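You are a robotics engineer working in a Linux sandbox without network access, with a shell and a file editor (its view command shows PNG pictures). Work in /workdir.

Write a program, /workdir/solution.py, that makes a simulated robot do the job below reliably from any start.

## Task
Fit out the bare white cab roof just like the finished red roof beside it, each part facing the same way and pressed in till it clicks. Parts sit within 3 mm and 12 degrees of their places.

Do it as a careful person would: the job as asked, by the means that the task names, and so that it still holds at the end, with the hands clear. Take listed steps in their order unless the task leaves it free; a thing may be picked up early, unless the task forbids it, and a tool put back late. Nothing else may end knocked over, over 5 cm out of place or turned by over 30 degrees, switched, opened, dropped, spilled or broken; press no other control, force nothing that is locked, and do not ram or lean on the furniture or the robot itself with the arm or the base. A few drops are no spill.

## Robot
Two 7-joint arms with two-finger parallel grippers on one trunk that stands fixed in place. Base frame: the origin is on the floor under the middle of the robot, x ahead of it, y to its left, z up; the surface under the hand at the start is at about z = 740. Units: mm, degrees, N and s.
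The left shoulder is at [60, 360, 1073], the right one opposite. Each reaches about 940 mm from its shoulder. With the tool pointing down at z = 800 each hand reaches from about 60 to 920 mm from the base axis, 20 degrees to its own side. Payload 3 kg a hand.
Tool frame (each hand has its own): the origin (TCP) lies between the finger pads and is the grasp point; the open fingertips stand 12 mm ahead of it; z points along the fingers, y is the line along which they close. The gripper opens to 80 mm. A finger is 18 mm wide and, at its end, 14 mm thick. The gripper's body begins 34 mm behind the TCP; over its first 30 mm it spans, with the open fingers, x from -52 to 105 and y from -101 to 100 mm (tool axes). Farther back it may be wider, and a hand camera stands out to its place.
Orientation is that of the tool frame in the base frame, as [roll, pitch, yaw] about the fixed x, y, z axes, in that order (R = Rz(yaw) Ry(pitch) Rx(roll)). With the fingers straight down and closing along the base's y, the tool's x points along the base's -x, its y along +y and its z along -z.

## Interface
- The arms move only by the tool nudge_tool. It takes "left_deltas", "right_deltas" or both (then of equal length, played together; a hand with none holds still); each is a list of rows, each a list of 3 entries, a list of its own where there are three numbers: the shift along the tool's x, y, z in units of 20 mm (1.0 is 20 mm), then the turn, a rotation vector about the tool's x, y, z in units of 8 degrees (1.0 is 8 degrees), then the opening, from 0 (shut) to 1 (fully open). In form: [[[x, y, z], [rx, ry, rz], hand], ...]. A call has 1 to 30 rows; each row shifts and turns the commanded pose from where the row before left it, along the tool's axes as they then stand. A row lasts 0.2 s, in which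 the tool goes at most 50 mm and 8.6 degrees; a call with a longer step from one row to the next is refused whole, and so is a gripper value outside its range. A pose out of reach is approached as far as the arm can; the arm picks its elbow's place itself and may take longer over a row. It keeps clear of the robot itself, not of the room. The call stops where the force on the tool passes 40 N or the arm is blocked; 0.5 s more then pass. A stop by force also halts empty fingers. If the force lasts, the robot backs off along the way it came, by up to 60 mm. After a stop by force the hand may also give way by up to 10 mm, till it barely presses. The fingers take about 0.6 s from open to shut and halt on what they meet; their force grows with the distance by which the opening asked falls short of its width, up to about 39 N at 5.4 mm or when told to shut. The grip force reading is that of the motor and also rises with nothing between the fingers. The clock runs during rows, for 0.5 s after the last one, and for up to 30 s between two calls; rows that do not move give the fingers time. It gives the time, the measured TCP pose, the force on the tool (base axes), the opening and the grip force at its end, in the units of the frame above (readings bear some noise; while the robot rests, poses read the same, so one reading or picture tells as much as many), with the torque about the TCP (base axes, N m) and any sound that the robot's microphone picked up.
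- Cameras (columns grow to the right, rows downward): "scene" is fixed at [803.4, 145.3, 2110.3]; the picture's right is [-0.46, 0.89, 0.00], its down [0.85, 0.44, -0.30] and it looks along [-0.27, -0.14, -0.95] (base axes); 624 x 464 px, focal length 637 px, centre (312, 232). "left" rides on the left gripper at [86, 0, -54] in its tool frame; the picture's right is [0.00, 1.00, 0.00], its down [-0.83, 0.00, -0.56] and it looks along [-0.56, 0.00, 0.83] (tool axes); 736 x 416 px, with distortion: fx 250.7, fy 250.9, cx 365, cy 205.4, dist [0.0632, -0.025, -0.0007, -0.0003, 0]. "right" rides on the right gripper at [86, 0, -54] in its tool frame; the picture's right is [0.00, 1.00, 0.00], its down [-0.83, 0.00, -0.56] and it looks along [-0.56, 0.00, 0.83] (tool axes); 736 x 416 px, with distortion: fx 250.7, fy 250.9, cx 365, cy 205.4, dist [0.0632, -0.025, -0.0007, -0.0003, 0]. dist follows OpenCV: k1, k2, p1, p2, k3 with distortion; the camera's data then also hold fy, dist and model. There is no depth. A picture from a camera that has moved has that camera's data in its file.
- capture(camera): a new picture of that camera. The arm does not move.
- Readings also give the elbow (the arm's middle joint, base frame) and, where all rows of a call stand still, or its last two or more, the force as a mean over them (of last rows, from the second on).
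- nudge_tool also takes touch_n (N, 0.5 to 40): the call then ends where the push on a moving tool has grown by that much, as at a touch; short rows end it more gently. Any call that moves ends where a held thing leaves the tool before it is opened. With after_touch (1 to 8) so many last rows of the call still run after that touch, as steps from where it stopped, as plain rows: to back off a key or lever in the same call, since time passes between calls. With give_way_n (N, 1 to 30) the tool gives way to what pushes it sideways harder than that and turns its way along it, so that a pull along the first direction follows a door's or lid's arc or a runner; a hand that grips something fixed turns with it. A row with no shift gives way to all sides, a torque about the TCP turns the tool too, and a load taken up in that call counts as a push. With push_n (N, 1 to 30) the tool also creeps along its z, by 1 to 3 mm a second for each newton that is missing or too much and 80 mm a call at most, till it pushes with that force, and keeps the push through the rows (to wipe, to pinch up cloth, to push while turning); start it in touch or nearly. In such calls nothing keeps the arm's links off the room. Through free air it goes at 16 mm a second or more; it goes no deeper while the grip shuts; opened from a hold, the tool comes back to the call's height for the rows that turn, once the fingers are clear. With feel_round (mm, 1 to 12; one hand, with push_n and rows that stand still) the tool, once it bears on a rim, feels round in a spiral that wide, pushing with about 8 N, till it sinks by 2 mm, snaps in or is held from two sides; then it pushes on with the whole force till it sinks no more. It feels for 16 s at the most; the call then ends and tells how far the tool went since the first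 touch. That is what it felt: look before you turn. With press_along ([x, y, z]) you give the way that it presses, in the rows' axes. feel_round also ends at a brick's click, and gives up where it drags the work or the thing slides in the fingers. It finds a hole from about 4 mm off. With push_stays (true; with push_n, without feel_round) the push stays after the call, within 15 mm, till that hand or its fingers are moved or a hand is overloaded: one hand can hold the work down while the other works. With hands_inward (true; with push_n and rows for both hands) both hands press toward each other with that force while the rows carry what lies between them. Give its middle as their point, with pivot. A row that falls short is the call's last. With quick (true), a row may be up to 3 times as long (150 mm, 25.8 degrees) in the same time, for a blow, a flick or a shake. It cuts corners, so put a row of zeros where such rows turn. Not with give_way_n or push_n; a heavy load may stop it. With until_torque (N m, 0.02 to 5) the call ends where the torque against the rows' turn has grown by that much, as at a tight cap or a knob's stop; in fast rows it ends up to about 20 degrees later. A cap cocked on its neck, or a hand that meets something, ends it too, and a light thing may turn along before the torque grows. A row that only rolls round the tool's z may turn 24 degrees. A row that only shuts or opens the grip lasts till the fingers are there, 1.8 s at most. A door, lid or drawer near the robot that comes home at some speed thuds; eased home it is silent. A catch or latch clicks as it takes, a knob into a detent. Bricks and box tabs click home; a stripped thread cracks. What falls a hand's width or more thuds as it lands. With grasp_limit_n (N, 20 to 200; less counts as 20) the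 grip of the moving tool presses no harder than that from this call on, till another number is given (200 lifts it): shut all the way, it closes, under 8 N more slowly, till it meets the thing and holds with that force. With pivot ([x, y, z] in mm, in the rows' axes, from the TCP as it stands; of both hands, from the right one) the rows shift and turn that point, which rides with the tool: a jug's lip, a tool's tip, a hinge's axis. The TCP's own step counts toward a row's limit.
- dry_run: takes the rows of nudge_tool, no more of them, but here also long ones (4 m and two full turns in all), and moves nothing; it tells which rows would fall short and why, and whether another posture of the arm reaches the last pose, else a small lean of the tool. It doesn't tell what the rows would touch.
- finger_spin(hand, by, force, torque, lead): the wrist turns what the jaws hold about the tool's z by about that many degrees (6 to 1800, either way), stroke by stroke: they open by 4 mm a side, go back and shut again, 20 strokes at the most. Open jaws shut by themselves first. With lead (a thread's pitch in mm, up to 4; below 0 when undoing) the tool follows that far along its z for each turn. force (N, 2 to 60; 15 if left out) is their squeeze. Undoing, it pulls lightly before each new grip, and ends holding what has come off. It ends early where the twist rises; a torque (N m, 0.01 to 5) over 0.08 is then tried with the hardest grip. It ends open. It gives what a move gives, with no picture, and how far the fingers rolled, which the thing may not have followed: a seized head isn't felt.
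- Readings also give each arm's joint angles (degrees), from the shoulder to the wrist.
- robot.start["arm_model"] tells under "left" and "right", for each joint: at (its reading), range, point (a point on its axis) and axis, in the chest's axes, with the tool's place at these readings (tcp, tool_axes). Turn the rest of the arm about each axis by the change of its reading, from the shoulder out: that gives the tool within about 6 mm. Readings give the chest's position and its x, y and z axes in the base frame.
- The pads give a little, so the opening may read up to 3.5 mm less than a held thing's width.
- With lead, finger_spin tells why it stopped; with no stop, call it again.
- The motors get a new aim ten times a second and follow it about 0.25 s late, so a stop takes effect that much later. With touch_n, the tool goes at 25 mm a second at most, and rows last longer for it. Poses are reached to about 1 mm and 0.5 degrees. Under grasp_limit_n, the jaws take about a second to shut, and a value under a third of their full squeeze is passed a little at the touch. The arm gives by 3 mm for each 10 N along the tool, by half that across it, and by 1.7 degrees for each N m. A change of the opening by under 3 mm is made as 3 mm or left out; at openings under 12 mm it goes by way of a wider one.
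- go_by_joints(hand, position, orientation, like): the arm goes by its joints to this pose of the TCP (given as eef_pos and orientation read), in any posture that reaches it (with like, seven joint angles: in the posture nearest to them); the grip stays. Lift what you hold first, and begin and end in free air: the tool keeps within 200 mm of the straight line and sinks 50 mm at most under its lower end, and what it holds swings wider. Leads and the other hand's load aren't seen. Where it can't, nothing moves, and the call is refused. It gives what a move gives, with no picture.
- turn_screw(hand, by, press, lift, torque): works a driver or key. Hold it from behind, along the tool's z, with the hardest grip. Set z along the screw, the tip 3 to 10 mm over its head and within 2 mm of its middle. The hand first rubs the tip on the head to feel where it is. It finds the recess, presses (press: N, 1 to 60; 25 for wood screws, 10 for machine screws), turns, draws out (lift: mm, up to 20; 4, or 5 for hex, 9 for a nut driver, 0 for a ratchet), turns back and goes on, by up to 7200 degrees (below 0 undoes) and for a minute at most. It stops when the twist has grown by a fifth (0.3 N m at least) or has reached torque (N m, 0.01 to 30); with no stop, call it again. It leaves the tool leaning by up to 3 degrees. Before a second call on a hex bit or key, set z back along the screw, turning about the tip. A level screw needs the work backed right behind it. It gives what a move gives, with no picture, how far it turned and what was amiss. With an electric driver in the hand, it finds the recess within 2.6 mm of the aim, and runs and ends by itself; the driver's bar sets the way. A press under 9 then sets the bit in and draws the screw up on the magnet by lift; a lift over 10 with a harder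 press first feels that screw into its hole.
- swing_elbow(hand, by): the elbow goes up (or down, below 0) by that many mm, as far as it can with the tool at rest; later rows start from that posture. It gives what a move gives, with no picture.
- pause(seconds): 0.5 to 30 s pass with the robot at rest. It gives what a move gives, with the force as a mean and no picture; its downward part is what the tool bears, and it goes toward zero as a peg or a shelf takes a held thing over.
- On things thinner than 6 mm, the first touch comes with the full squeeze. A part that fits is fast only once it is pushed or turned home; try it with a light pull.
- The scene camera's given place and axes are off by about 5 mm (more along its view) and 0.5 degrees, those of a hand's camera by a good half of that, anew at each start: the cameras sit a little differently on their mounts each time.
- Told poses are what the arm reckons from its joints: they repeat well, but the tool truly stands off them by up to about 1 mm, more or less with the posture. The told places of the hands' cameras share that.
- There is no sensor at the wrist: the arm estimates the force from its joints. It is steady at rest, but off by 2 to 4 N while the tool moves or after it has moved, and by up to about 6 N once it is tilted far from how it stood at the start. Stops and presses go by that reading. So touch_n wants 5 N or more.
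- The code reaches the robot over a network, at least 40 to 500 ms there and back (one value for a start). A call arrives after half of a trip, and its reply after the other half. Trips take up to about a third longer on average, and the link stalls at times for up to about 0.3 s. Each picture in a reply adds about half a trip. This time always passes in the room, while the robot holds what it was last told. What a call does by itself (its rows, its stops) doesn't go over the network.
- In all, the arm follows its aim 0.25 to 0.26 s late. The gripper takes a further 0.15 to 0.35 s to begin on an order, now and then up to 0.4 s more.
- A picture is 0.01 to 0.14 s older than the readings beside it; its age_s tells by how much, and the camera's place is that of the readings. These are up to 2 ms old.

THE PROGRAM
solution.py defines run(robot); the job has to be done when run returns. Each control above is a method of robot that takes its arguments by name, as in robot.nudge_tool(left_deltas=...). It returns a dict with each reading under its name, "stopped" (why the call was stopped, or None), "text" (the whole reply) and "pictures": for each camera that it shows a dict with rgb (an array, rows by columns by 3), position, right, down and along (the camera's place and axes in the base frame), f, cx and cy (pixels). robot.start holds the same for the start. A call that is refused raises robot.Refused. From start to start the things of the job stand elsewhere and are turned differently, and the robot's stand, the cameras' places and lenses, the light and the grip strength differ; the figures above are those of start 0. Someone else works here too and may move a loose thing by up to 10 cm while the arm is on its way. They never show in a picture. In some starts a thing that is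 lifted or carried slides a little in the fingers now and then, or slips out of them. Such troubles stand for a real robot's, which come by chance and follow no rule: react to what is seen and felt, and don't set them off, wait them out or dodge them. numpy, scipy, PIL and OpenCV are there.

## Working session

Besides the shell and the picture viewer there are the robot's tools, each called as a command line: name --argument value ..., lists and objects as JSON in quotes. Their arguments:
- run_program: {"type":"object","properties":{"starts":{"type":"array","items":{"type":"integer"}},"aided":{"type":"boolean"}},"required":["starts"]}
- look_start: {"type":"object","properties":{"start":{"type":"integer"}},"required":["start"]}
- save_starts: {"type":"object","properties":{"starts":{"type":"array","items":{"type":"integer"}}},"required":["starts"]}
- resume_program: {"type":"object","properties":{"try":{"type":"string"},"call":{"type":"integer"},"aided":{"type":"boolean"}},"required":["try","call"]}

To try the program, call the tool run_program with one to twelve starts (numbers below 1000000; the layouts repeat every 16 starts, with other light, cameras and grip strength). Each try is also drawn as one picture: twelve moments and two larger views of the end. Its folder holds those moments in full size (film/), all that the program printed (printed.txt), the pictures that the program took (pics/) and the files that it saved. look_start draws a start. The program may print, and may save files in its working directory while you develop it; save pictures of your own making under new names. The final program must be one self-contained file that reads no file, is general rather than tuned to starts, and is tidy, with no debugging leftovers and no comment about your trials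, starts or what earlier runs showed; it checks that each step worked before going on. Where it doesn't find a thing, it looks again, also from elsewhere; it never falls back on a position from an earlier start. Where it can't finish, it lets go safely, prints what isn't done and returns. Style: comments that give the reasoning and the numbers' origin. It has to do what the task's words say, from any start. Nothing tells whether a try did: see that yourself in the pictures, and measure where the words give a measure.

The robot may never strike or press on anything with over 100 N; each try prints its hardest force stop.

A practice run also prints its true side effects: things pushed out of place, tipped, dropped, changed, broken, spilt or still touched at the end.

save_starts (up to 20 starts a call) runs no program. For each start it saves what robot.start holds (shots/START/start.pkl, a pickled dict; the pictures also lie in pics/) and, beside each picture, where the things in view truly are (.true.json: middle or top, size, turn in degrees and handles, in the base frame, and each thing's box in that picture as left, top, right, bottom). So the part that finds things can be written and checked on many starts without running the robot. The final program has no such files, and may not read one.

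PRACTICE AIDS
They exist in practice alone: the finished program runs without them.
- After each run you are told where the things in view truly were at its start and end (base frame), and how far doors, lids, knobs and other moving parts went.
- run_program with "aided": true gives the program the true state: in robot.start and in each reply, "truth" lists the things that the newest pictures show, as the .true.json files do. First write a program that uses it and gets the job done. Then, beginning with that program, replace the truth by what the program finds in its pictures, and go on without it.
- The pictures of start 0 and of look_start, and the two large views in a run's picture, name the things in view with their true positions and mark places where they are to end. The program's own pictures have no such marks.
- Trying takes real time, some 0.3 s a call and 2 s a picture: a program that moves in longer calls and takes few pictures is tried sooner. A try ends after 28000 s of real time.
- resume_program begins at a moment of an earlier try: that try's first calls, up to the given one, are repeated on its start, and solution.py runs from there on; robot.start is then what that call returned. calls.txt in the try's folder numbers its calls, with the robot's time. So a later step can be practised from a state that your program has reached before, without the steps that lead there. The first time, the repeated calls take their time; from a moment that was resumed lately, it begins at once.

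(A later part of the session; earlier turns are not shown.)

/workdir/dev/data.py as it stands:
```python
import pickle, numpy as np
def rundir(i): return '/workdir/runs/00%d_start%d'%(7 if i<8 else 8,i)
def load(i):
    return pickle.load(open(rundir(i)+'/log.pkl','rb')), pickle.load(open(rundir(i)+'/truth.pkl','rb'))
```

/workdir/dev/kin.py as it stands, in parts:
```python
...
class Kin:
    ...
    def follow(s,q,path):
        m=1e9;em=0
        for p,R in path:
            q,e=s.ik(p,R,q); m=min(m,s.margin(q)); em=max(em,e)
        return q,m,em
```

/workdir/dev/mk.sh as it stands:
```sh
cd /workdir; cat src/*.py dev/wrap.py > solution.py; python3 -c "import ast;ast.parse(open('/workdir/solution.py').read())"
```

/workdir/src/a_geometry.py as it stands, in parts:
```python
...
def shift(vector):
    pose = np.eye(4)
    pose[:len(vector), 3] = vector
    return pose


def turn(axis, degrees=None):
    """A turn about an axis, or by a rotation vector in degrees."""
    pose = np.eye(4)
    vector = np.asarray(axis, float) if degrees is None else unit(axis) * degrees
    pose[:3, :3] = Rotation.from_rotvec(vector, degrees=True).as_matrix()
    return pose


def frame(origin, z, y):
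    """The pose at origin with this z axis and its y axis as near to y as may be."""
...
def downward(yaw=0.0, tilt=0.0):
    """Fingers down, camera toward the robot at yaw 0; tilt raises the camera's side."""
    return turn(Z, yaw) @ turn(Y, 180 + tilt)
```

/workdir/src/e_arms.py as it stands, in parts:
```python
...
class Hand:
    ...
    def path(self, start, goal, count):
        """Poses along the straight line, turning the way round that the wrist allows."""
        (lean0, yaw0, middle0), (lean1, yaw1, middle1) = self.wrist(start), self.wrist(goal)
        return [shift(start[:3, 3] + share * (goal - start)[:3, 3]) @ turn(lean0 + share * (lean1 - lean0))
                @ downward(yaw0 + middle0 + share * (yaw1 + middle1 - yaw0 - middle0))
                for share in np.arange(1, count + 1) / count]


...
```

run_program --starts '[0,3,9,12]' --aided true

```text
start 0: the program ran to its end; ended at 183 s after 72 calls; force stops 0; side effects: none; picture: runs/010_start0/film.png
truly, at the start (base frame, mm): bare cab roof middle [556.0, -79.0, 760.0], turned -87.0 degrees; spot lamp middle [436.0, 49.0, 746.0], turned -29.0 degrees; spot lamp middle [432.0, -131.0, 746.0], turned 163.0 degrees; spot lamp middle [446.0, 101.0, 746.0], turned -154.0 degrees; spot lamp middle [497.0, 46.0, 746.0], turned -103.0 degrees; long air horn middle [630.0, -315.0, 747.0], turned 84.0 degrees; short air horn middle [426.0, -177.0, 747.0], turned -51.0 degrees; beacon middle [584.0, 93.0, 765.0], turned -168.0 degrees; beacon middle [627.0, 163.0, 748.0], turned 95.0 degrees; roof cooler middle [640.0, -213.0, 751.0], turned 69.0 degrees; aerial middle [577.0, -261.0, 793.0], turned -89.0 degrees; lamp block middle [545.0, 108.0, 749.0], turned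 -90.0 degrees; horn block middle [536.0, -234.0, 749.0], turned -89.0 degrees; finished cab roof middle [553.0, 288.0, 799.0], turned -86.0 degrees; loading ramp middle [720.0, 227.0, 746.0], turned -90.0 degrees; spare floor panel middle [745.0, 0.0, 744.0], turned -90.0 degrees
truly, at the end (base frame, mm): bare cab roof middle [584.0, -90.0, 760.0], turned -89.0 degrees; spot lamp middle [436.0, 49.0, 746.0], turned -29.0 degrees; spot lamp middle [494.0, -233.0, 764.0], turned -159.0 degrees; spot lamp middle [446.0, 101.0, 746.0], turned -154.0 degrees; spot lamp middle [497.0, 46.0, 746.0], turned -103.0 degrees; long air horn middle [630.0, -315.0, 747.0], turned 84.0 degrees; short air horn middle [426.0, -177.0, 747.0], turned -51.0 degrees; beacon middle [584.0, 93.0, 765.0], turned -168.0 degrees; beacon middle [627.0, 163.0, 748.0], turned 95.0 degrees; roof cooler middle [640.0, -213.0, 751.0], turned 69.0 degrees; aerial middle [577.0, -261.0, 793.0], turned -89.0 degrees; horn block middle [536.0, -234.0, 749.0], turned -89.0 degrees; finished cab roof middle [553.0, 288.0, 799.0], turned -86.0 degrees; lamp block middle [545.0, 108.0, 749.0], turned -90.0 degrees; model skip middle [730.0, -445.0, 763.0], turned 0.0 degrees; spare floor panel middle [745.0, 0.0, 744.0], turned -90.0 degrees
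ne 1458, in run
    Job(robot).work()
    ~~~~~~~~~~~~~~~^^
  File "solution.py", line 1446, in work
    self.fit(*choice)
    ~~~~~~~~^^^^^^^^^
  File "solution.py", line 1409, in fit
    self.inspect(hand, part)
    ~~~~~~~~~~~~^^^^^^^^^^^^
  File "solution.py", line 1304, in inspect
    kind.placings(part.level == BLOCK_TOP, True), 16, 0.5)
    ~~~~~~~~~~~~~^^^^^^^^^^^^^^^^^^^^^^^^^^^^^^^
  File "solution.py", line 221, in placings
    rests += [shift(-self.middle[:2])] * holes
             ~~~~~~~~~~~~~~~~~~~~~~~~~~^~~~~~~
TypeError: can't multiply sequence by non-int of type 'numpy.bool'

fitted 0 t 182 cpu 55

start 3: the program ran to its end; ended at 542 s after 247 calls; force stops 0; side effects: none; picture: runs/010_start3/film.png
truly, at the start (base frame, mm): bare cab roof middle [458.0, -13.0, 760.0], turned -89.0 degrees; spot lamp middle [301.0, 30.0, 746.0], turned 52.0 degrees; spot lamp middle [315.0, 251.0, 746.0], turned 94.0 degrees; spot lamp middle [344.0, -91.0, 746.0], turned 171.0 degrees; spot lamp middle [355.0, 103.0, 746.0], turned 128.0 degrees; long air horn middle [560.0, -259.0, 747.0], turned 68.0 degrees; short air horn middle [461.0, -265.0, 747.0], turned -168.0 degrees; beacon middle [550.0, 172.0, 748.0], turned -47.0 degrees; beacon middle [310.0, 106.0, 748.0], turned 174.0 degrees; roof cooler middle [363.0, -276.0, 751.0], turned -154.0 degrees; aerial middle [479.0, -201.0, 793.0], turned -94.0 degrees; loading ramp middle [620.0, 277.0, 746.0], turned -90.0 degrees; finished cab roof middle [444.0, 343.0, 799.0], turned -92.0 degrees; yellow duster middle [722.0, -244.0, 740.0], its own corners [[623.0, -140.0, 741.0], [617.0, -338.0, 741.0], [816.0, -344.0, 742.0], [822.0, -147.0, 741.0]], 100% lying open;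 stray screw middle [564.0, 143.0, 742.0], turned -111.0 degrees; model skip middle [630.0, -395.0, 763.0], turned 0.0 degrees
truly, at the end (base frame, mm): bare cab roof middle [457.0, -14.0, 760.0], turned -90.0 degrees; spot lamp middle [423.0, 37.0, 787.0], turned -90.0 degrees; spot lamp middle [315.0, 251.0, 746.0], turned 94.0 degrees; spot lamp middle [423.0, 3.0, 787.0], turned -90.0 degrees; spot lamp middle [423.0, -65.0, 787.0], turned -90.0 degrees; long air horn middle [560.0, -259.0, 747.0], turned 68.0 degrees; short air horn middle [400.0, -166.0, 765.0], turned -146.0 degrees; beacon middle [529.0, 54.0, 787.0], turned 166.0 degrees; beacon middle [529.0, -82.0, 787.0], turned -165.0 degrees; roof cooler middle [363.0, -276.0, 751.0], turned -154.0 degrees; aerial middle [479.0, -201.0, 793.0], turned -94.0 degrees; horn block middle [441.0, -169.0, 749.0], turned -94.0 degrees; finished cab roof middle [444.0, 343.0, 799.0], turned -92.0 degrees; paint brush middle [714.0, -109.0, 745.0], turned 5.0 degrees; model skip middle [630.0, -395.0, 763.0], turned 0.0 degrees; yellow duster middle [722.0, -244.0, 740.0], its own corners [[623.0, -140.0, 741.0], [617.0, -338.0, 741.0], [816.0, -344.0, 742.0], [822.0, -147.0, 741.0]], 100% lying open
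ne 1458, in run
    Job(robot).work()
    ~~~~~~~~~~~~~~~^^
  File "solution.py", line 1446, in work
    self.fit(*choice)
    ~~~~~~~~^^^^^^^^^
  File "solution.py", line 1409, in fit
    self.inspect(hand, part)
    ~~~~~~~~~~~~^^^^^^^^^^^^
  File "solution.py", line 1304, in inspect
    kind.placings(part.level == BLOCK_TOP, True), 16, 0.5)
    ~~~~~~~~~~~~~^^^^^^^^^^^^^^^^^^^^^^^^^^^^^^^
  File "solution.py", line 221, in placings
    rests += [shift(-self.middle[:2])] * holes
             ~~~~~~~~~~~~~~~~~~~~~~~~~~^~~~~~~
TypeError: can't multiply sequence by non-int of type 'numpy.bool'

fitted 5 t 541 cpu 60

start 9: the program ran to its end; ended at 377 s after 179 calls; force stops 0; side effects: cr spot0 is still touched; picture: runs/010_start9/film.png
truly, at the start (base frame, mm): bare cab roof middle [648.0, 90.0, 760.0], turned -90.0 degrees; spot lamp middle [757.0, 159.0, 746.0], turned -64.0 degrees; spot lamp middle [729.0, 274.0, 746.0], turned -178.0 degrees; spot lamp middle [757.0, 101.0, 746.0], turned -1.0 degrees; spot lamp middle [558.0, 220.0, 746.0], turned -165.0 degrees; long air horn middle [685.0, -171.0, 747.0], turned -176.0 degrees; short air horn middle [520.0, 14.0, 747.0], turned 41.0 degrees; beacon middle [526.0, 94.0, 748.0], turned 157.0 degrees; beacon middle [743.0, 210.0, 748.0], turned -83.0 degrees; roof cooler middle [614.0, -188.0, 751.0], turned 49.0 degrees; aerial middle [720.0, -95.0, 793.0], turned -80.0 degrees; horn block middle [676.0, -73.0, 749.0], turned -80.0 degrees; lamp block middle [634.0, 260.0, 749.0], turned -92.0 degrees; finished cab roof middle [640.0, 436.0, 799.0], turned -93.0 degrees; loading ramp middle [820.0, 377.0, 746.0], turned -90.0 degrees; model skip middle [830.0, -295.0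, 763.0], turned 0.0 degrees
truly, at the end (base frame, mm): bare cab roof middle [647.0, 89.0, 760.0], turned -91.0 degrees; spot lamp middle [583.0, -37.0, 962.0], turned -25.0 degrees; spot lamp middle [729.0, 274.0, 746.0], turned -178.0 degrees; spot lamp middle [637.0, -81.0, 764.0], turned 20.0 degrees; spot lamp middle [558.0, 220.0, 746.0], turned -165.0 degrees; long air horn middle [685.0, -171.0, 747.0], turned -176.0 degrees; short air horn middle [520.0, 14.0, 747.0], turned 41.0 degrees; beacon middle [717.0, 20.0, 787.0], turned -78.0 degrees; beacon middle [743.0, 210.0, 748.0], turned -83.0 degrees; roof cooler middle [614.0, -188.0, 751.0], turned 49.0 degrees; aerial middle [720.0, -95.0, 793.0], turned -80.0 degrees; horn block middle [676.0, -73.0, 749.0], turned -80.0 degrees; stray screw middle [780.0, 55.0, 742.0], turned -35.0 degrees; finished cab roof middle [640.0, 436.0, 799.0], turned -93.0 degrees; lamp block middle [634.0, 260.0, 749.0], turned -92.0 degrees; spare floor panel middle [845.0, 150.0, 744.0], turned -90.0 degrees
the right hand fell short of its goal
the beacon is no longer where it was
the left hand fell short of its goal
.py", line 1500, in run
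    try: _run(Spy(robot))
         ~~~~^^^^^^^^^^^^
  File "solution.py", line 1458, in run
    Job(robot).work()
    ~~~~~~~~~~~~~~~^^
  File "solution.py", line 1450, in work
    self.recover()
    ~~~~~~~~~~~~^^
  File "solution.py", line 1438, in recover
    arms.travel(hand, hand.home)
    ~~~~~~~~~~~^^^^^^^^^^^^^^^^^
  File "solution.py", line 848, in travel
    self.go(hand, goal)
    ~~~~~~~^^^^^^^^^^^^
  File "solution.py", line 836, in go
    raise Trouble(f"the {hand.name} hand fell short of its goal")
<run_path>.Trouble: the left hand fell short of its goal

fitted 1 t 377 cpu 170

start 12: the program ran to its end; ended at 233 s after 103 calls; force stops 0; side effects: none; picture: runs/010_start12/film.png
truly, at the start (base frame, mm): bare cab roof middle [663.0, 39.0, 760.0], turned -89.0 degrees; spot lamp middle [757.0, 240.0, 746.0], turned -162.0 degrees; spot lamp middle [552.0, -172.0, 746.0], turned 150.0 degrees; spot lamp middle [739.0, 172.0, 746.0], turned 58.0 degrees; spot lamp middle [543.0, 127.0, 746.0], turned -81.0 degrees; long air horn middle [609.0, -234.0, 747.0], turned -75.0 degrees; short air horn middle [729.0, -127.0, 761.0], turned -12.0 degrees; beacon middle [508.0, 3.0, 748.0], turned 151.0 degrees; beacon middle [678.0, 259.0, 748.0], turned -171.0 degrees; roof cooler middle [681.0, -286.0, 751.0], turned 126.0 degrees; aerial middle [718.0, -169.0, 793.0], turned -102.0 degrees; finished cab roof middle [649.0, 372.0, 799.0], turned -98.0 degrees; lamp block middle [629.0, 207.0, 749.0], turned -98.0 degrees; horn block middle [685.0, -133.0, 749.0], turned -102.0 degrees; loading ramp middle [820.0, 327.0, 746.0], turned -90.0 degrees; stray screw middle [782.0, -407.0, 742.0], turned -106.0 degrees
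truly, at the end (base frame, mm): bare cab roof middle [663.0, 39.0, 760.0], turned -89.0 degrees; spot lamp middle [757.0, 240.0, 746.0], turned -162.0 degrees; spot lamp middle [552.0, -172.0, 746.0], turned 150.0 degrees; spot lamp middle [739.0, 172.0, 746.0], turned 58.0 degrees; spot lamp middle [543.0, 127.0, 746.0], turned -81.0 degrees; long air horn middle [609.0, -234.0, 747.0], turned -75.0 degrees; short air horn middle [729.0, -127.0, 761.0], turned -12.0 degrees; beacon middle [508.0, 3.0, 748.0], turned 151.0 degrees; beacon middle [676.0, 205.0, 766.0], turned -112.0 degrees; roof cooler middle [681.0, -286.0, 751.0], turned 126.0 degrees; aerial middle [718.0, -169.0, 793.0], turned -102.0 degrees; lamp block middle [629.0, 205.0, 749.0], turned -99.0 degrees; stray screw middle [764.0, 193.0, 742.0], turned -111.0 degrees; finished cab roof middle [649.0, 372.0, 799.0], turned -98.0 degrees; loading ramp middle [820.0, 327.0, 746.0], turned -90.0 degrees; spare floor panel middle [845.0, 100.0, 744.0], turned -90.0 degrees
the left hand fell short of its goal
ne 1458, in run
    Job(robot).work()
    ~~~~~~~~~~~~~~~^^
  File "solution.py", line 1446, in work
    self.fit(*choice)
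    ~~~~~~~~^^^^^^^^^
  File "solution.py", line 1409, in fit
    self.inspect(hand, part)
    ~~~~~~~~~~~~^^^^^^^^^^^^
  File "solution.py", line 1304, in inspect
    kind.placings(part.level == BLOCK_TOP, True), 16, 0.5)
    ~~~~~~~~~~~~~^^^^^^^^^^^^^^^^^^^^^^^^^^^^^^^
  File "solution.py", line 221, in placings
    rests += [shift(-self.middle[:2])] * holes
             ~~~~~~~~~~~~~~~~~~~~~~~~~~^~~~~~~
TypeError: can't multiply sequence by non-int of type 'numpy.bool'

fitted 0 t 233 cpu 133
```

```bash
cd /workdir; for s in 0 3 9 12; do echo "== $s"; cut -c1-260 runs/010_start$s/notes.txt | grep -v "^  \+File\|^    [a-z~]\|Traceback"; done
```

```text
== 0
   90 pattern [('yellow lamp', 0, (0.34), (0.1)), ('black lamp', 0, (0.43), (-0.03)), ('black lamp', 0, (0.36), (-0.08)), ('yellow lamp', 0, (0.24), (-0.03)), ('long horn', 0, (0.34), (0.04)), ('short horn', 0, (0.43), (-0.01)), ('cooler', 0, (0.55), 0), ('bea
   90 stock [('yellow lamp', [436.0, 49.0, 746.0], (0.52)), ('yellow lamp', [498.0, 46.0, 746.0], (0.46)), ('black lamp', [431.0, -131.0, 746.0], (0.34)), ('black lamp', [445.0, 100.0, 746.0], (0.2)), ('short horn', [425.0, -178.0, 747.0], (0.42)), ('long horn
  136 inspect black lamp 2 0.3 [ 431.4 -130.5  746.5] [ 431.1 -131.4  746.5] {'name': 'spot lamp', 'centre': [432.0, -131.0, 746.0], 'size': [18.0, 13.0, 30.0], 'yaw': 163.0, 'tilt': 90, 'foot_top_z': [740.0, 753.0]}
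  136 plan Moving left 3.7
  153 pick black lamp left short 0.0 width 16.4/17.9 room 3.7
         ~~~~^^^^^^^^^^^^
    Job(robot).work()
             ~~~~~~~~~~~~~~~~~~~~~~~~~~^~~~~~~
TypeError: can't multiply sequence by non-int of type 'numpy.bool'
== 3
   81 pattern [('yellow lamp', 0, (0.4), (0.16)), ('black lamp', 0, (0.5), (0.04)), ('black lamp', 0, (0.47), (-0.01)), ('yellow lamp', 0, (0.34), (0.06)), ('long horn', 0, (0.29), (-0.01)), ('short horn', 0, (0.36), (-0.11)), ('cooler', 0, (0.55), 0), ('beaco
   81 stock [('yellow lamp', [301.0, 30.0, 746.0], (0.52)), ('yellow lamp', [355.0, 103.0, 746.0], (0.48)), ('black lamp', [344.0, -92.0, 746.0], (0.35)), ('black lamp', [316.0, 251.0, 746.0], (0.29)), ('short horn', [461.0, -265.0, 747.0], (0.4)), ('long horn
  124 inspect black lamp 2 0.49 [343.7 -92.  746.5] [343.8 -91.  746.5] {'name': 'spot lamp', 'centre': [344.0, -91.0, 746.0], 'size': [18.0, 13.0, 30.0], 'yaw': 171.0, 'tilt': 90, 'foot_top_z': [740.0, 753.0]}
  124 plan Fitting right 4.0
  137 pick black lamp right short 0.0 width 5.9/7.0 room 4.0
  149    in hand far [ 1.5  0.1 -1. ] tilt 40 yaw -156.0 w 5.9
  152    in hand at [ 1.2 -0.5 -0.5] tilt 40 yaw -156.0 w 5.9
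  152 joints [89.0, 4.0, -44.0, 142.0, 101.0, 15.0, -205.0] [2.0, 15.0, 29.0, 130.0, 61.0, 51.0, -132.0]
  154 hand over short 0.0 width 12.1/13.0
  157    in hand after [0.8 0.2 0.4] tilt 40 yaw -156.0 w 12.1
  169 roof moved [0.28 0.67] -0.22
  171    in hand hover [ 2.3 -0.4  0.5] tilt 1 yaw -89.0 w 12.1
      ## 182 heard: snap
  182 press black lamp [-0.3 -0.6  6.3] [ 0.4  0.1 -0.3] True stopped in row 3 (left hand): it sank and bears again, or is held from two sides; the commanded pose is now the measured one w 12.1
  197 inspect yellow lamp 2 0.53 [354.9 103.1 746.5] [355.7 102.6 746.5] {'name': 'spot lamp', 'centre': [355.0, 103.0, 746.0], 'size': [18.0, 13.0, 30.0], 'yaw': 128.0, 'tilt': 90, 'foot_top_z': [740.0, 753.0]}
  197 plan Fitting left 2.5
  208 pick yellow lamp left short 0.0 width 6.2/7.0 room 2.5
  222    in hand far [ 0.9 -0.8 -0.5] tilt 39 yaw -24.0 w 5.9
  226    in hand at [-0.2 -0.2 -0.6] tilt 39 yaw -24.0 w 5.9
  226 joints [79.0, 21.0, -52.0, 129.0, 78.0, 70.0, -138.0] [58.0, 3.0, -12.0, 141.0, 100.0, 13.0, -205.0]
  228 hand over short 0.0 width 12.1/13.0
  231    in hand after [ 0.6 -0.1  0.1] tilt 42 yaw -24.0 w 12.1
  242 roof moved [-2.1  -1.08] -0.11
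  244    in hand hover [-0.2 -0.5 -0.1] tilt 2 yaw -89.0 w 12.1
      ## 255 heard: snap
  255 press yellow lamp [-0.2  0.2  5.3] [ 0.5 -0.9 -1.1] True stopped in row 3 (right hand): it sank and bears again, or is held from two sides; the commanded pose is now the measured one w 12.1
  274 inspect yellow lamp 2 0.53 [300.9  29.9 746.5] [301.2  29.6 746.5] {'name': 'spot lamp', 'centre': [301.0, 30.0, 746.0], 'size': [18.0, 13.0, 30.0], 'yaw': 52.0, 'tilt': 90, 'foot_top_z': [740.0, 753.0]}
  274 plan Fitting left 4.0
  289 pick yellow lamp left short 2.3 width 5.9/7.0 room 4.0
  301    in hand far [ 1.8 -0.5  0.3] tilt 41 yaw -25.0 w 5.9
  305    in hand at [ 2.5 -0.9 -0.4] tilt 41 yaw -25.0 w 5.9
  305 joints [51.0, 14.0, -22.0, 129.0, 70.0, 60.0, -136.0] [138.0, -23.0, -102.0, 154.0, -1.0, -12.0, -126.0]
  307 hand over short 0.0 width 12.1/13.0
  310    in hand after [-2.9  0.1  0.7] tilt 40 yaw -25.0 w 12.1
  321 roof moved [ 1.42 -0.4 ] 0.12
  323    in hand hover [-2.3 -0.5  1.4] tilt 0 yaw -89.0 w 12.1
      ## 332 heard: snap
  332 press yellow lamp [1.3 0.4 8.3] [ 0.5 -3.2  0.1] True stopped in row 3 (right hand): it sank and bears again, or is held from two sides; the commanded pose is now the measured one w 12.1
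  352 inspect beacon 2 0.45 [310.7 105.5 747.8] [310.8 105.3 747.8] {'name': 'beacon', 'centre': [310.0, 106.0, 748.0], 'size': [16.0, 16.0, 31.0], 'yaw': 174.0, 'tilt': 96, 'foot_top_z': [736.0, 759.0]}
  352 plan Fitting left 4.0
  363 pick beacon left short 0.0 width 4.0/5.0 room 4.0
  373    in hand far [ 1.2 -0.8 -0.1] tilt 43 yaw 84.0 w 4.0
  376    in hand at [ 1.1 -0.8 -0. ] tilt 43 yaw 84.0 w 4.0
  376 joints [54.0, 15.0, -25.0, 129.0, 71.0, 61.0, -136.0] [142.0, -23.0, -113.0, 155.0, -27.0, -21.0, 74.0]
  379 hand over short 0.0 width 12.7/14.0
  382    in hand after [0.2 0.2 2.3] tilt 44 yaw 84.0 w 12.4
  394 roof moved [0.47 0.18] 0.19
  396    in hand hover [ 0.5 -0.3  4.2] tilt 1 yaw -165.0 w 12.4
      ## 405 heard: snap
  405 press beacon [0.7 0.6 9.7] [-1.3 -0.4  3. ] True stopped in row 3 (right hand): it sank and bears again, or is held from two sides; the commanded pose is now the measured one w 12.4
  424 inspect beacon 2 0.48 [551.  171.8 747.8] [550.8 171.9 747.8] {'name': 'beacon', 'centre': [550.0, 172.0, 748.0], 'size': [16.0, 16.0, 31.0], 'yaw': -47.0, 'tilt': 96, 'foot_top_z': [736.0, 759.0]}
  424 plan Fitting left 4.0
  435 pick beacon left short 0.0 width 4.0/5.0 room 4.0
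  445    in hand far [-1.7 -1.4 -0.2] tilt 46 yaw 44.0 w 4.0
  448    in hand at [-1.8 -1.4 -0.1] tilt 46 yaw 44.0 w 4.0
  448 joints [9.0, 14.0, 21.0, 130.0, 63.0, 52.0, -132.0] [140.0, -25.0, -108.0, 156.0, -14.0, -21.0, 62.0]
  450 hand over short 0.0 width 12.7/14.0
  454    in hand after [-0.9 -0.3 -0.4] tilt 47 yaw 43.0 w 12.7
  466 roof moved [ 1.17 -0.26] -0.55
  468    in hand hover [-0.5 -0.4 -0.1] tilt 2 yaw 165.0 w 12.7
      ## 479 heard: snap
  479 press beacon [0.6 0.2 4.6] [ 1.5 -1.6 -1. ] True stopped in row 3 (right hand): it sank and bears again, or is held from two sides; the commanded pose is now the measured one w 12.7
  500 inspect short horn 2 0.44 [ 461.4 -264.9  747. ] [ 460.7 -264.5  747. ] {'name': 'short air horn', 'centre': [461.0, -265.0, 747.0], 'size': [14.0, 33.0, 27.0], 'yaw': -168.0, 'tilt': 89, 'foot_top_z': [739.0, 755.0]}
  500 plan Moving right 3.7
  518 pick short horn right short 0.9 width 25.1/26.1 room 3.7
         ~~~~^^^^^^^^^^^^
    Job(robot).work()
             ~~~~~~~~~~~~~~~~~~~~~~~~~~^~~~~~~
TypeError: can't multiply sequence by non-int of type 'numpy.bool'
== 9
      ## 11 right hand out of reach, approached as far as the arm can: row 3 (row 3: the arm is stretched; short by 12.0 mm and 1.0 degrees)
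   68 pattern [('yellow lamp', 0, (0.46), (0.17)), ('black lamp', 0, (0.58), (0.11)), ('black lamp', 0, (0.55), (0.12)), ('yellow lamp', 0, (0.44), (0.15)), ('long horn', 0, (0.44), (0.08)), ('short horn', 0, (0.4), (-0.0)), ('cooler', 0, (0.63), 0), ('beacon'
   68 stock [('yellow lamp', [558.0, 219.0, 746.0], (0.42)), ('yellow lamp', [758.0, 158.0, 746.0], (0.27)), ('black lamp', [757.0, 100.0, 746.0], (0.37)), ('black lamp', [729.0, 272.0, 746.0], (0.35)), ('short horn', [520.0, 13.0, 747.0], (0.4)), ('long horn'
  110 inspect black lamp 2 0.42 [757.5 100.2 746.5] [757.3  99.8 746.5] {'name': 'spot lamp', 'centre': [757.0, 101.0, 746.0], 'size': [18.0, 13.0, 30.0], 'yaw': -1.0, 'tilt': 90, 'foot_top_z': [740.0, 753.0]}
  110 plan Moving left 3.6
  130 pick black lamp left short 1.3 width 28.2/30.1 room 3.6
  147 TROUBLE the right hand fell short of its goal
      ## 160 right hand out of reach, approached as far as the arm can: row 3 (row 3: the arm is stretched; short by 10.0 mm and 1.0 degrees)
  167 stock [('yellow lamp', [558.0, 219.0, 746.0], (0.45)), ('yellow lamp', [758.0, 158.0, 746.0], (0.33)), ('black lamp', [637.0, -81.0, 764.0], (0.53)), ('black lamp', [730.0, 272.0, 746.0], (0.32)), ('short horn', [520.0, 13.0, 747.0], (0.41)), ('long horn
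  209 inspect beacon 2 -0.44 [525.5  93.2 747.8] [527.3  85.1 747.8] {'name': 'beacon', 'centre': [525.0, 64.0, 748.0], 'size': [16.0, 16.0, 31.0], 'yaw': 171.0, 'tilt': 96, 'foot_top_z': [738.0, 757.0]}
  209 TROUBLE the beacon is no longer where it was
      ## 223 right hand out of reach, approached as far as the arm can: row 3 (row 3: the arm is stretched; short by 8.0 mm and 1.0 degrees)
  230 stock [('yellow lamp', [558.0, 219.0, 746.0], (0.46)), ('yellow lamp', [758.0, 156.0, 746.0], (0.31)), ('black lamp', [637.0, -81.0, 764.0], (0.55)), ('black lamp', [730.0, 272.0, 746.0], (0.38)), ('short horn', [521.0, 13.0, 747.0], (0.4)), ('long horn'
  272 inspect beacon 2 0.53 [524.7  62.8 747.8] [524.2  62.6 747.8] {'name': 'beacon', 'centre': [525.0, 64.0, 748.0], 'size': [16.0, 16.0, 31.0], 'yaw': 171.0, 'tilt': 96, 'foot_top_z': [738.0, 757.0]}
  272 plan Fitting left 4.0
  283 pick beacon left short 0.0 width 3.9/5.0 room 4.0
  291    in hand far [ 2.3  0.2 -0.7] tilt 45 yaw 162.0 w 3.9
  294    in hand at [ 2.6  0.2 -1. ] tilt 45 yaw 162.0 w 3.9
  294 joints [6.0, 33.0, 19.0, 103.0, 48.0, 60.0, -123.0] [28.0, 17.0, 5.0, 123.0, 90.0, 21.0, -25.0]
  296 hand over short 0.0 width 12.3/14.0
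  298    in hand after [0.  0.  2.7] tilt 45 yaw 162.0 w 12.3
  310 roof moved [-0.62  0.42] 0.03
  311    in hand hover [-0.8  0.6  2.6] tilt 1 yaw -80.0 w 12.3
      ## 320 heard: snap
  320 press beacon [0.2 0.5 4.1] [-2.2 -2.4  2.7] True stopped in row 3 (right hand): it sank and bears again, or is held from two sides; the commanded pose is now the measured one w 12.5
  343 inspect yellow lamp 2 0.47 [757.7 156.3 746.5] [756.5 157.2 746.5] {'name': 'spot lamp', 'centre': [757.0, 159.0, 746.0], 'size': [18.0, 13.0, 30.0], 'yaw': -64.0, 'tilt': 90, 'foot_top_z': [740.0, 753.0]}
  343 plan Fitting left 2.3
  352 pick yellow lamp left short 0.0 width 6.0/7.0 room 2.3
  363    in hand far [ 1.1  0.5 -0.7] tilt 40 yaw -25.0 w 6.0
  366    in hand at [ 1.   0.6 -0.6] tilt 40 yaw -25.0 w 6.0
  366 joints [-26.0, 50.0, 58.0, 106.0, 12.0, 47.0, -102.0] [152.0, -33.0, -121.0, 131.0, 0.0, 1.0, -137.0]
  368 hand over short 0.0 width 12.1/13.0
  370    in hand after [-0.1 -0.1  1.8] tilt 38 yaw -25.0 w 12.1
  376 TROUBLE the left hand fell short of its goal
         ~~~~^^^^^^^^^^^^
    Job(robot).work()
<run_path>.Trouble: the left hand fell short of its goal
== 12
      ## 12 right hand out of reach, approached as far as the arm can: row 4 (row 4: the arm is stretched; short by 32.0 mm and 3.0 degrees)
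   70 pattern [('yellow lamp', 0, (0.43), (0.18)), ('black lamp', 0, (0.55), (0.08)), ('black lamp', 0, (0.5), (0.03)), ('yellow lamp', 0, (0.43), (0.09)), ('long horn', 0, (0.31), (0.02)), ('short horn', 0, (0.35), (-0.05)), ('cooler', 0, (0.57), 0), ('beacon
   70 stock [('yellow lamp', [757.0, 240.0, 746.0], (0.58)), ('yellow lamp', [543.0, 128.0, 746.0], (0.53)), ('black lamp', [552.0, -171.0, 746.0], (0.42)), ('black lamp', [739.0, 173.0, 746.0], (0.36)), ('short horn', [729.0, -127.0, 764.0], (0.17)), ('long h
  112 TROUBLE the left hand fell short of its goal
      ## 128 right hand out of reach, approached as far as the arm can: row 4 (row 4: the arm is stretched; short by 30.0 mm and 3.0 degrees)
  136 stock [('yellow lamp', [543.0, 128.0, 746.0], (0.57)), ('yellow lamp', [757.0, 240.0, 746.0], (0.54)), ('black lamp', [553.0, -171.0, 746.0], (0.45)), ('black lamp', [739.0, 173.0, 746.0], (0.43)), ('short horn', [728.0, -127.0, 764.0], (0.19)), ('long h
  178 inspect beacon 2 0.37 [677.9 259.8 747.8] [677.9 259.4 747.8] {'name': 'beacon', 'centre': [678.0, 259.0, 748.0], 'size': [16.0, 16.0, 31.0], 'yaw': -171.0, 'tilt': 96, 'foot_top_z': [736.0, 759.0]}
  178 plan Moving left 2.2
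  204 pick beacon left short 0.0 width 14.4/22.8 room 2.2
         ~~~~^^^^^^^^^^^^
    Job(robot).work()
             ~~~~~~~~~~~~~~~~~~~~~~~~~~^~~~~~~
TypeError: can't multiply sequence by non-int of type 'numpy.bool'
```

```bash
cd /workdir; ls runs/010_start12; sed -n 48,62p runs/010_start12/calls.txt; tail -8 runs/010_start9/calls.txt; python3 - <<'EOF'
import pickle
d=pickle.load(open('/workdir/shots/0/start.pkl','rb'))
for h in('left','right'):
    for j in d['arm_model'][h]['joints'] if 'joints' in d['arm_model'][h] else d['arm_model'][h]: print(h,j)
EOF
cat dev/kin.py | head -60
```

```text
calls.txt
film
film.png
log.pkl
notes.txt
pics
printed.txt
solution.py
48 105.7 s nudge_tool
49 105.7 s capture
50 107.2 s nudge_tool
51 110.4 s nudge_tool
52 111.8 s nudge_tool
53 113.1 s nudge_tool
54 117.9 s nudge_tool
55 119.1 s nudge_tool
56 122.1 s nudge_tool
57 122.2 s capture
58 122.4 s capture
59 124.0 s nudge_tool
60 124.1 s capture
61 124.3 s capture
62 125.9 s nudge_tool
172 366.1 s capture
173 367.7 s nudge_tool
174 368.9 s nudge_tool
175 370.1 s nudge_tool
176 370.1 s capture
177 371.7 s nudge_tool
178 375.9 s nudge_tool
179 377.0 s nudge_tool
left at
left range
left point
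left axis
left slides
left tcp
left tool_axes
right at
right range
right point
right axis
right slides
right tcp
right tool_axes
def skew(v): return np.array([[0,-v[2],v[1]],[v[2],0,-v[0]],[-v[1],v[0],0.]])
class Kin:
    def __init__(s,start,h):
        m=start['arm_model'][h]; c=np.array(start['chest position'])
        s.q0=np.array(m['at']); s.lim=np.array(m['range']); s.pt=np.array(m['point'])+c; s.ax=np.array([unit(a) for a in m['axis']])
        s.p0=np.array(m['tcp'])+c; s.R0=rpy(start[h+'_orientation'])
    def fk(s,q):
        R=np.eye(3);t=np.zeros(3);P=[];A=[]
        for i in range(7):
            P.append(R@s.pt[i]+t);A.append(R@s.ax[i])
            K=skew(s.ax[i]);a=np.radians(q[i]-s.q0[i]);E=np.eye(3)+np.sin(a)*K+(1-np.cos(a))*K@K
            t=t+R@(s.pt[i]-E@s.pt[i]);R=R@E
        return R@s.p0+t,R@s.R0,np.array(P),np.array(A)
    def ik(s,p,R,q,it=60,centre=0.):
        q=np.array(q,float); mid=s.lim.mean(1); half=(s.lim[:,1]-s.lim[:,0])/2
        for k in range(it):
            pc,Rc,P,A=s.fk(q)
            e=np.r_[(p-pc)/200,Rot.from_matrix(R@Rc.T).as_rotvec()]
            J=np.vstack([np.cross(A,pc-P).T/200,A.T])
            Ji=J.T@np.linalg.inv(J@J.T+1e-3*np.eye(6))
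            d=Ji@e
            if centre and k<it-5: d+=(np.eye(7)-Ji@J)@(-centre*((q-mid)/half)**5)
            d*=min(1,0.3/np.abs(d).max()); q=np.clip(q+np.degrees(d),s.lim[:,0],s.lim[:,1])
            if not centre and np.abs(e).max()<1e-3: break
        return q,np.abs(e).max()
    def margin(s,q): return np.minimum(q-s.lim[:,0],s.lim[:,1]-q).min()
    def follow(s,q,path):
        m=1e9;em=0
        for p,R in path:
            q,e=s.ik(p,R,q); m=min(m,s.margin(q)); em=max(em,e)
        return q,m,em
```

View /workdir/runs/010_start9/film.png

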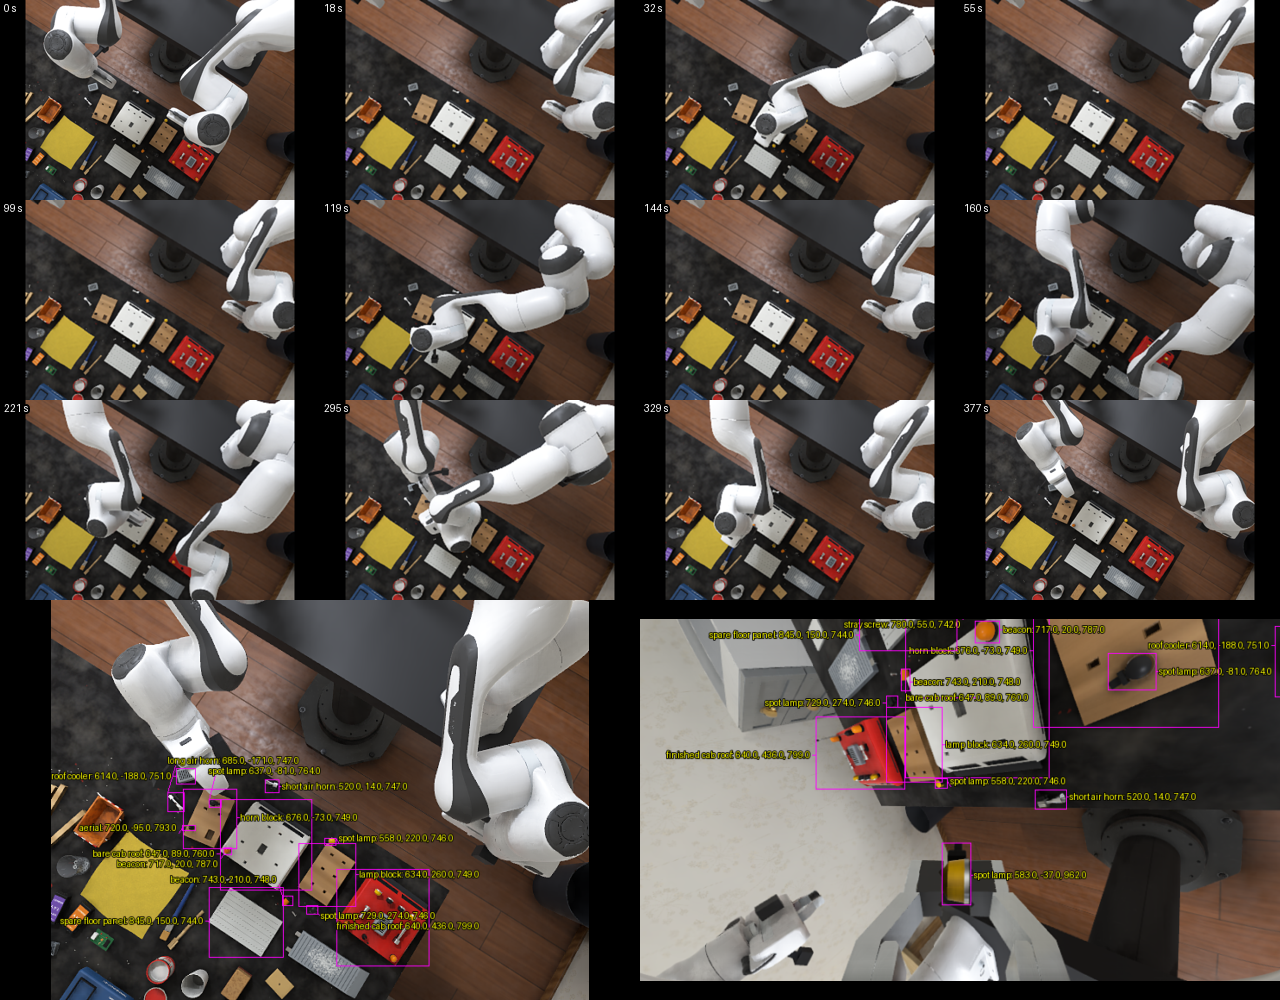

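```bash
cd /workdir
cat > dev/p18.py <<'EOF'
exec(open('/workdir/dev/off.py').read())
Rot=Rotation
def rpy(a): return Rotation.from_euler('xyz',a,degrees=True).as_matrix()
exec(open('/workdir/dev/kin.py').read())
st=pickle.load(open('/workdir/shots/0/start.pkl','rb'))
K={h:Kin(st,h) for h in('left','right')}; H={h:Hand(h,st) for h in K}
print(K['left'].lim.T)
qh={}
for h in K:
    q,m,e=K[h].follow(K[h].q0,[(p[:3,3],p[:3,:3]) for p in H[h].path(H[h].aim,H[h].home,20)]); qh[h]=q; print(h,q.round())
def reach(h,goal,back):
    P=H[h].path(H[h].home,goal@shift(-back*Z),25)+[goal]
    return K[h].follow(qh[h],[(p[:3,3],p[:3,:3]) for p in P])
for x in(450,600):
  for tiltA in(50,60):
    for psi in(-40,-25,0,25,40):
        A=shift([x,0,925])@turn(Z,psi)@turn(X,-tiltA)@downward(-90); s='x%d t%d psi%3d '%(x,tiltA,psi)
        q,m,e=reach('left',A,0); s+='A %s m%3.0f e%.2f'%(q.round().astype(int),m,e)
        for sg in(1,-1):
            B=A@frame([-27,0,7],X,sg*Z); q,m,e=reach('right',B,130); s+=' | %s m%3.0f e%.2f'%(q.round().astype(int),m,e)
        print(s)
EOF
python3 dev/p18.py
```

```text
[[-164.  -99. -164.    6. -164.  -33. -209.]
 [ 164.   99.  164.  174.  164.  179.  119.]]
left [ -2. -30. -17. 158. -11.  51. -10.]
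right [ -5. -29. -13. 158.  -8.  51. -11.]
x450 t50 psi-40 A [  42   17  -13  123   58   69 -139] m 16 e0.00 | [ 75   9 -45 153 -45 -25 -59] m  2 e0.00 | [ 152  -14 -107  156   18  -21   61] m  3 e0.00
x450 t50 psi-25 A [  49   13  -19  131   70   59 -135] m 16 e0.00 | [ 136  -23  -98  155    6  -13 -132] m  7 e0.00 | [ 58   2 -11 142 101  12 -26] m  8 e0.00
x450 t50 psi  0 A [  68    8  -32  139   94   42 -133] m 13 e0.00 | [ 131  -24  -93  145   44   13 -188] m 16 e0.00 | [ 41   2  -4 141  74  32 -27] m 16 e0.00
x450 t50 psi 25 A [144 -53 -97 150  37 -33 -86] m  0 e0.00 | [  47    8  -16  132   58   53 -209] m  0 e0.09 | [ 32   8  -1 132  56  51 -35] m 16 e0.00
x450 t50 psi 40 A [ 164  -28 -121  153   14  -33  -35] m  0 e0.10 | [  -9   16   40  126   36   55 -209] m  0 e0.10 | [ 29  13   1 125  46  61 -40] m 17 e0.00
x450 t60 psi-40 A [  38   21  -13  121   64   78 -143] m 16 e0.00 | [  85    2  -35  148   54    1 -143] m  8 e0.00 | [ 26   1  24 149  47   0  42] m  9 e0.00
x450 t60 psi-25 A [  47   16  -20  130   77   69 -142] m 16 e0.00 | [ 139   -6  -93  148   46    5 -155] m 12 e0.00 | [ 37   1  10 145  61  10  13] m 12 e0.00
x450 t60 psi  0 A [  70   11  -38  140  103   54 -142] m 13 e0.00 | [  97    4  -58  140   59   31 -190] m 16 e0.00 | [ 35   2   4 141  55  28  -8] m 16 e0.00
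x450 t60 psi 25 A [ 144  -54 -109  154    2  -33  -62] m  0 e0.09 | [  66    8  -32  132   49   48 -207] m  2 e0.00 | [ 31   6   3 133  44  45 -24] m 16 e0.00
x450 t60 psi 40 A [ 164  -35 -124  156    4  -33  -34] m  0 e0.31 | [  37   10   -4  127   39   54 -209] m  0 e0.06 | [ 30  10   3 127  37  54 -32] m 16 e0.00
x600 t50 psi-40 A [  24   37   -3   91   49   79 -131] m 17 e0.00 | [ 164  -24 -133  133   20   -9 -134] m  0 e0.24 | [ 37  18   2 122  87   7  -6] m 15 e0.00
x600 t50 psi-25 A [  28   32   -7  101   60   68 -128] m 17 e0.00 | [  82   27  -53  122   92   37 -194] m 15 e0.00 | [ 34  17   0 123  77  20 -12] m 16 e0.00
x600 t50 psi  0 A [  38   25  -12  114   80   49 -124] m 16 e0.00 | [  49   22  -25  115   69   48 -204] m  5 e0.00 | [ 27  20  -1 116  61  41 -21] m 17 e0.00
x600 t50 psi 25 A [  50   22  -18  119  104   30 -123] m 15 e0.00 | [  21   28    1  103   46   61 -209] m  0 e0.01 | [ 22  28   1 103  47  61 -30] m 17 e0.00
x600 t50 psi 40 A [  59   24  -24  117  122   19 -124] m 14 e0.00 | [   2   36   25   93   26   68 -209] m  0 e0.01 | [ 20  34   2  92  38  73 -36] m 18 e0.00
x600 t60 psi-40 A [  21   41   -2   88   55   87 -133] m 17 e0.00 | [  57   18  -21  124   54   15 -152] m 16 e0.00 | [ 21  17  15 128  28   8  47] m 16 e0.00
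x600 t60 psi-25 A [  26   34   -7  100   68   76 -133] m 17 e0.00 | [  58   19  -26  121   60   26 -171] m 16 e0.00 | [ 25  17   9 123  44  19  19] m 16 e0.00
x600 t60 psi  0 A [  38   26  -16  115   91   58 -133] m 16 e0.00 | [  46   21  -19  114   53   43 -190] m 17 e0.00 | [ 25  20   4 115  43  38  -5] m 17 e0.00
x600 t60 psi 25 A [  57   24  -28  121  120   41 -135] m 15 e0.00 | [  35   26  -11  103   42   59 -205] m  4 e0.00 | [ 23  26   3 104  36  56 -22] m 17 e0.00
x600 t60 psi 40 A [  74   28  -42  121  139   34 -135] m 13 e0.00 | [  19   30    7   96   28   65 -209] m  0 e0.00 | [ 22  30   3  96  30  66 -30] m 17 e0.00
```

```bash
cd /workdir; python3 - <<'EOF'
s=open('dev/p18.py').read()
s=s[:s.index("for x in(450")]+'''
for x in(480,540,620):
 for y in(0,60):
  for tiltA in(60,68):
    for psi in(-8,0,):
        A=shift([x,y,945])@turn(Z,psi)@turn(X,-tiltA)@downward(-90); s='x%d y%d t%d psi%3d '%(x,y,tiltA,psi)
        q,m,e=reach('left',A,0); s+='A %s m%3.0f'%(q.round().astype(int),m)
        for sg in(1,-1):
            B=A@frame([-27,0,7],X,sg*Z); q,m,e=reach('right',B,130); s+=' | %s m%3.0f'%(q.round().astype(int),m)
        print(s)
'''
open('dev/p18.py','w').write(s)
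EOF
python3 dev/p18.py
```

```text
[[-164.  -99. -164.    6. -164.  -33. -209.]
 [ 164.   99.  164.  174.  164.  179.  119.]]
left [ -2. -30. -17. 158. -11.  51. -10.]
right [ -5. -29. -13. 158.  -8.  51. -11.]
x480 y0 t60 psi -8 A [  55   12  -28  133   90   59 -138] m 16 | [  90    3  -52  138   55   28 -180] m 16 | [ 32   2   6 139  51  26   2] m 16
x480 y0 t60 psi  0 A [  63   11  -33  136   98   54 -138] m 15 | [  83    4  -47  136   54   34 -187] m 16 | [ 31   3   5 136  49  32  -5] m 16
x480 y0 t68 psi -8 A [  54   15  -30  133   96   68 -143] m 16 | [  70    3  -32  137   35   29 -163] m 16 | [ 25   2  13 137  32  28  19] m 16
x480 y0 t68 psi  0 A [  64   13  -37  137  105   63 -144] m 15 | [  68    4  -31  135   36   34 -172] m 16 | [ 26   3  11 135  33  33  11] m 16
x480 y60 t60 psi -8 A [  54    9  -34  137   84   63 -140] m 16 | [  80    9  -37  131   57   28 -176] m 16 | [ 32   7  11 132  47  23  10] m 16
x480 y60 t60 psi  0 A [  63    7  -40  141   92   57 -140] m 16 | [  75   10  -34  129   55   34 -183] m 16 | [ 32   8   9 130  47  29   2] m 16
x480 y60 t68 psi -8 A [  53   13  -35  137   90   72 -145] m 16 | [  65    9  -22  130   36   29 -158] m 16 | [ 26   8  17 131  26  27  29] m 16
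x480 y60 t68 psi  0 A [  63   11  -44  141   98   67 -145] m 16 | [  64    9  -22  128   37   34 -167] m 16 | [ 28   9  15 128  28  31  19] m 16
x540 y0 t60 psi -8 A [  44   19  -20  123   86   62 -134] m 16 | [  68   11  -36  128   56   35 -183] m 16 | [ 28   9   6 129  47  30   2] m 16
x540 y0 t60 psi  0 A [  50   17  -24  126   94   56 -134] m 16 | [  62   12  -31  125   54   40 -189] m 16 | [ 28  10   4 126  45  36  -4] m 16
x540 y0 t68 psi -8 A [  43   22  -22  123   92   70 -139] m 16 | [  57   10  -24  126   38   35 -167] m 16 | [ 23  10  11 127  29  32  19] m 16
x540 y0 t68 psi  0 A [  50   20  -27  127  101   65 -140] m 16 | [  55   11  -23  124   38   39 -175] m 16 | [ 24  11   9 125  29  36  10] m 16
x540 y60 t60 psi -8 A [  42   17  -25  127   82   66 -137] m 16 | [  63   16  -26  122   55   33 -177] m 16 | [ 29  14  10 123  43  27  10] m 16
x540 y60 t60 psi  0 A [  48   15  -29  130   90   61 -137] m 16 | [  59   16  -23  119   53   38 -183] m 16 | [ 29  15   8 120  42  33   3] m 16
x540 y60 t68 psi -8 A [  40   20  -26  126   88   75 -142] m 16 | [  54   15  -16  120   35   34 -160] m 16 | [ 25  15  14 121  23  31  27] m 16
x540 y60 t68 psi  0 A [  47   17  -31  131   96   70 -142] m 16 | [  53   16  -16  118   36   38 -169] m 16 | [ 26  16  12 118  25  35  18] m 16
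x620 y0 t60 psi -8 A [  32   29  -13  107   81   65 -129] m 17 | [  47   20  -20  113   52   40 -181] m 17 | [ 24  19   4 114  41  35   4] m 17
x620 y0 t60 psi  0 A [  36   27  -15  111   88   58 -129] m 16 | [  43   22  -18  110   49   45 -187] m 17 | [ 24  21   3 111  40  41  -2] m 17
x620 y0 t68 psi -8 A [  31   31  -14  107   87   72 -134] m 17 | [  42   20  -14  111   35   41 -168] m 17 | [ 22  20   8 112  25  37  18] m 17
x620 y0 t68 psi  0 A [  36   29  -17  112   96   66 -135] m 17 | [  41   22  -14  109   35   45 -176] m 17 | [ 22  21   6 109  26  42  10] m 17
x620 y60 t60 psi -8 A [  30   27  -16  111   78   69 -132] m 17 | [  46   24  -14  107   49   38 -174] m 17 | [ 26  24   8 108  37  33  12] m 17
x620 y60 t60 psi  0 A [  34   24  -19  115   85   63 -132] m 17 | [  43   26  -13  104   47   44 -181] m 17 | [ 26  25   6 105  37  39   5] m 17
x620 y60 t68 psi -8 A [  28   29  -17  110   84   76 -136] m 17 | [  42   25   -9  105   32   40 -161] m 17 | [ 24  25  10 105  20  37  26] m 17
x620 y60 t68 psi  0 A [  34   26  -21  115   92   71 -137] m 17 | [  40   26   -9  102   32   45 -169] m 17 | [ 25  26   9 103  22  42  17] m 17
```

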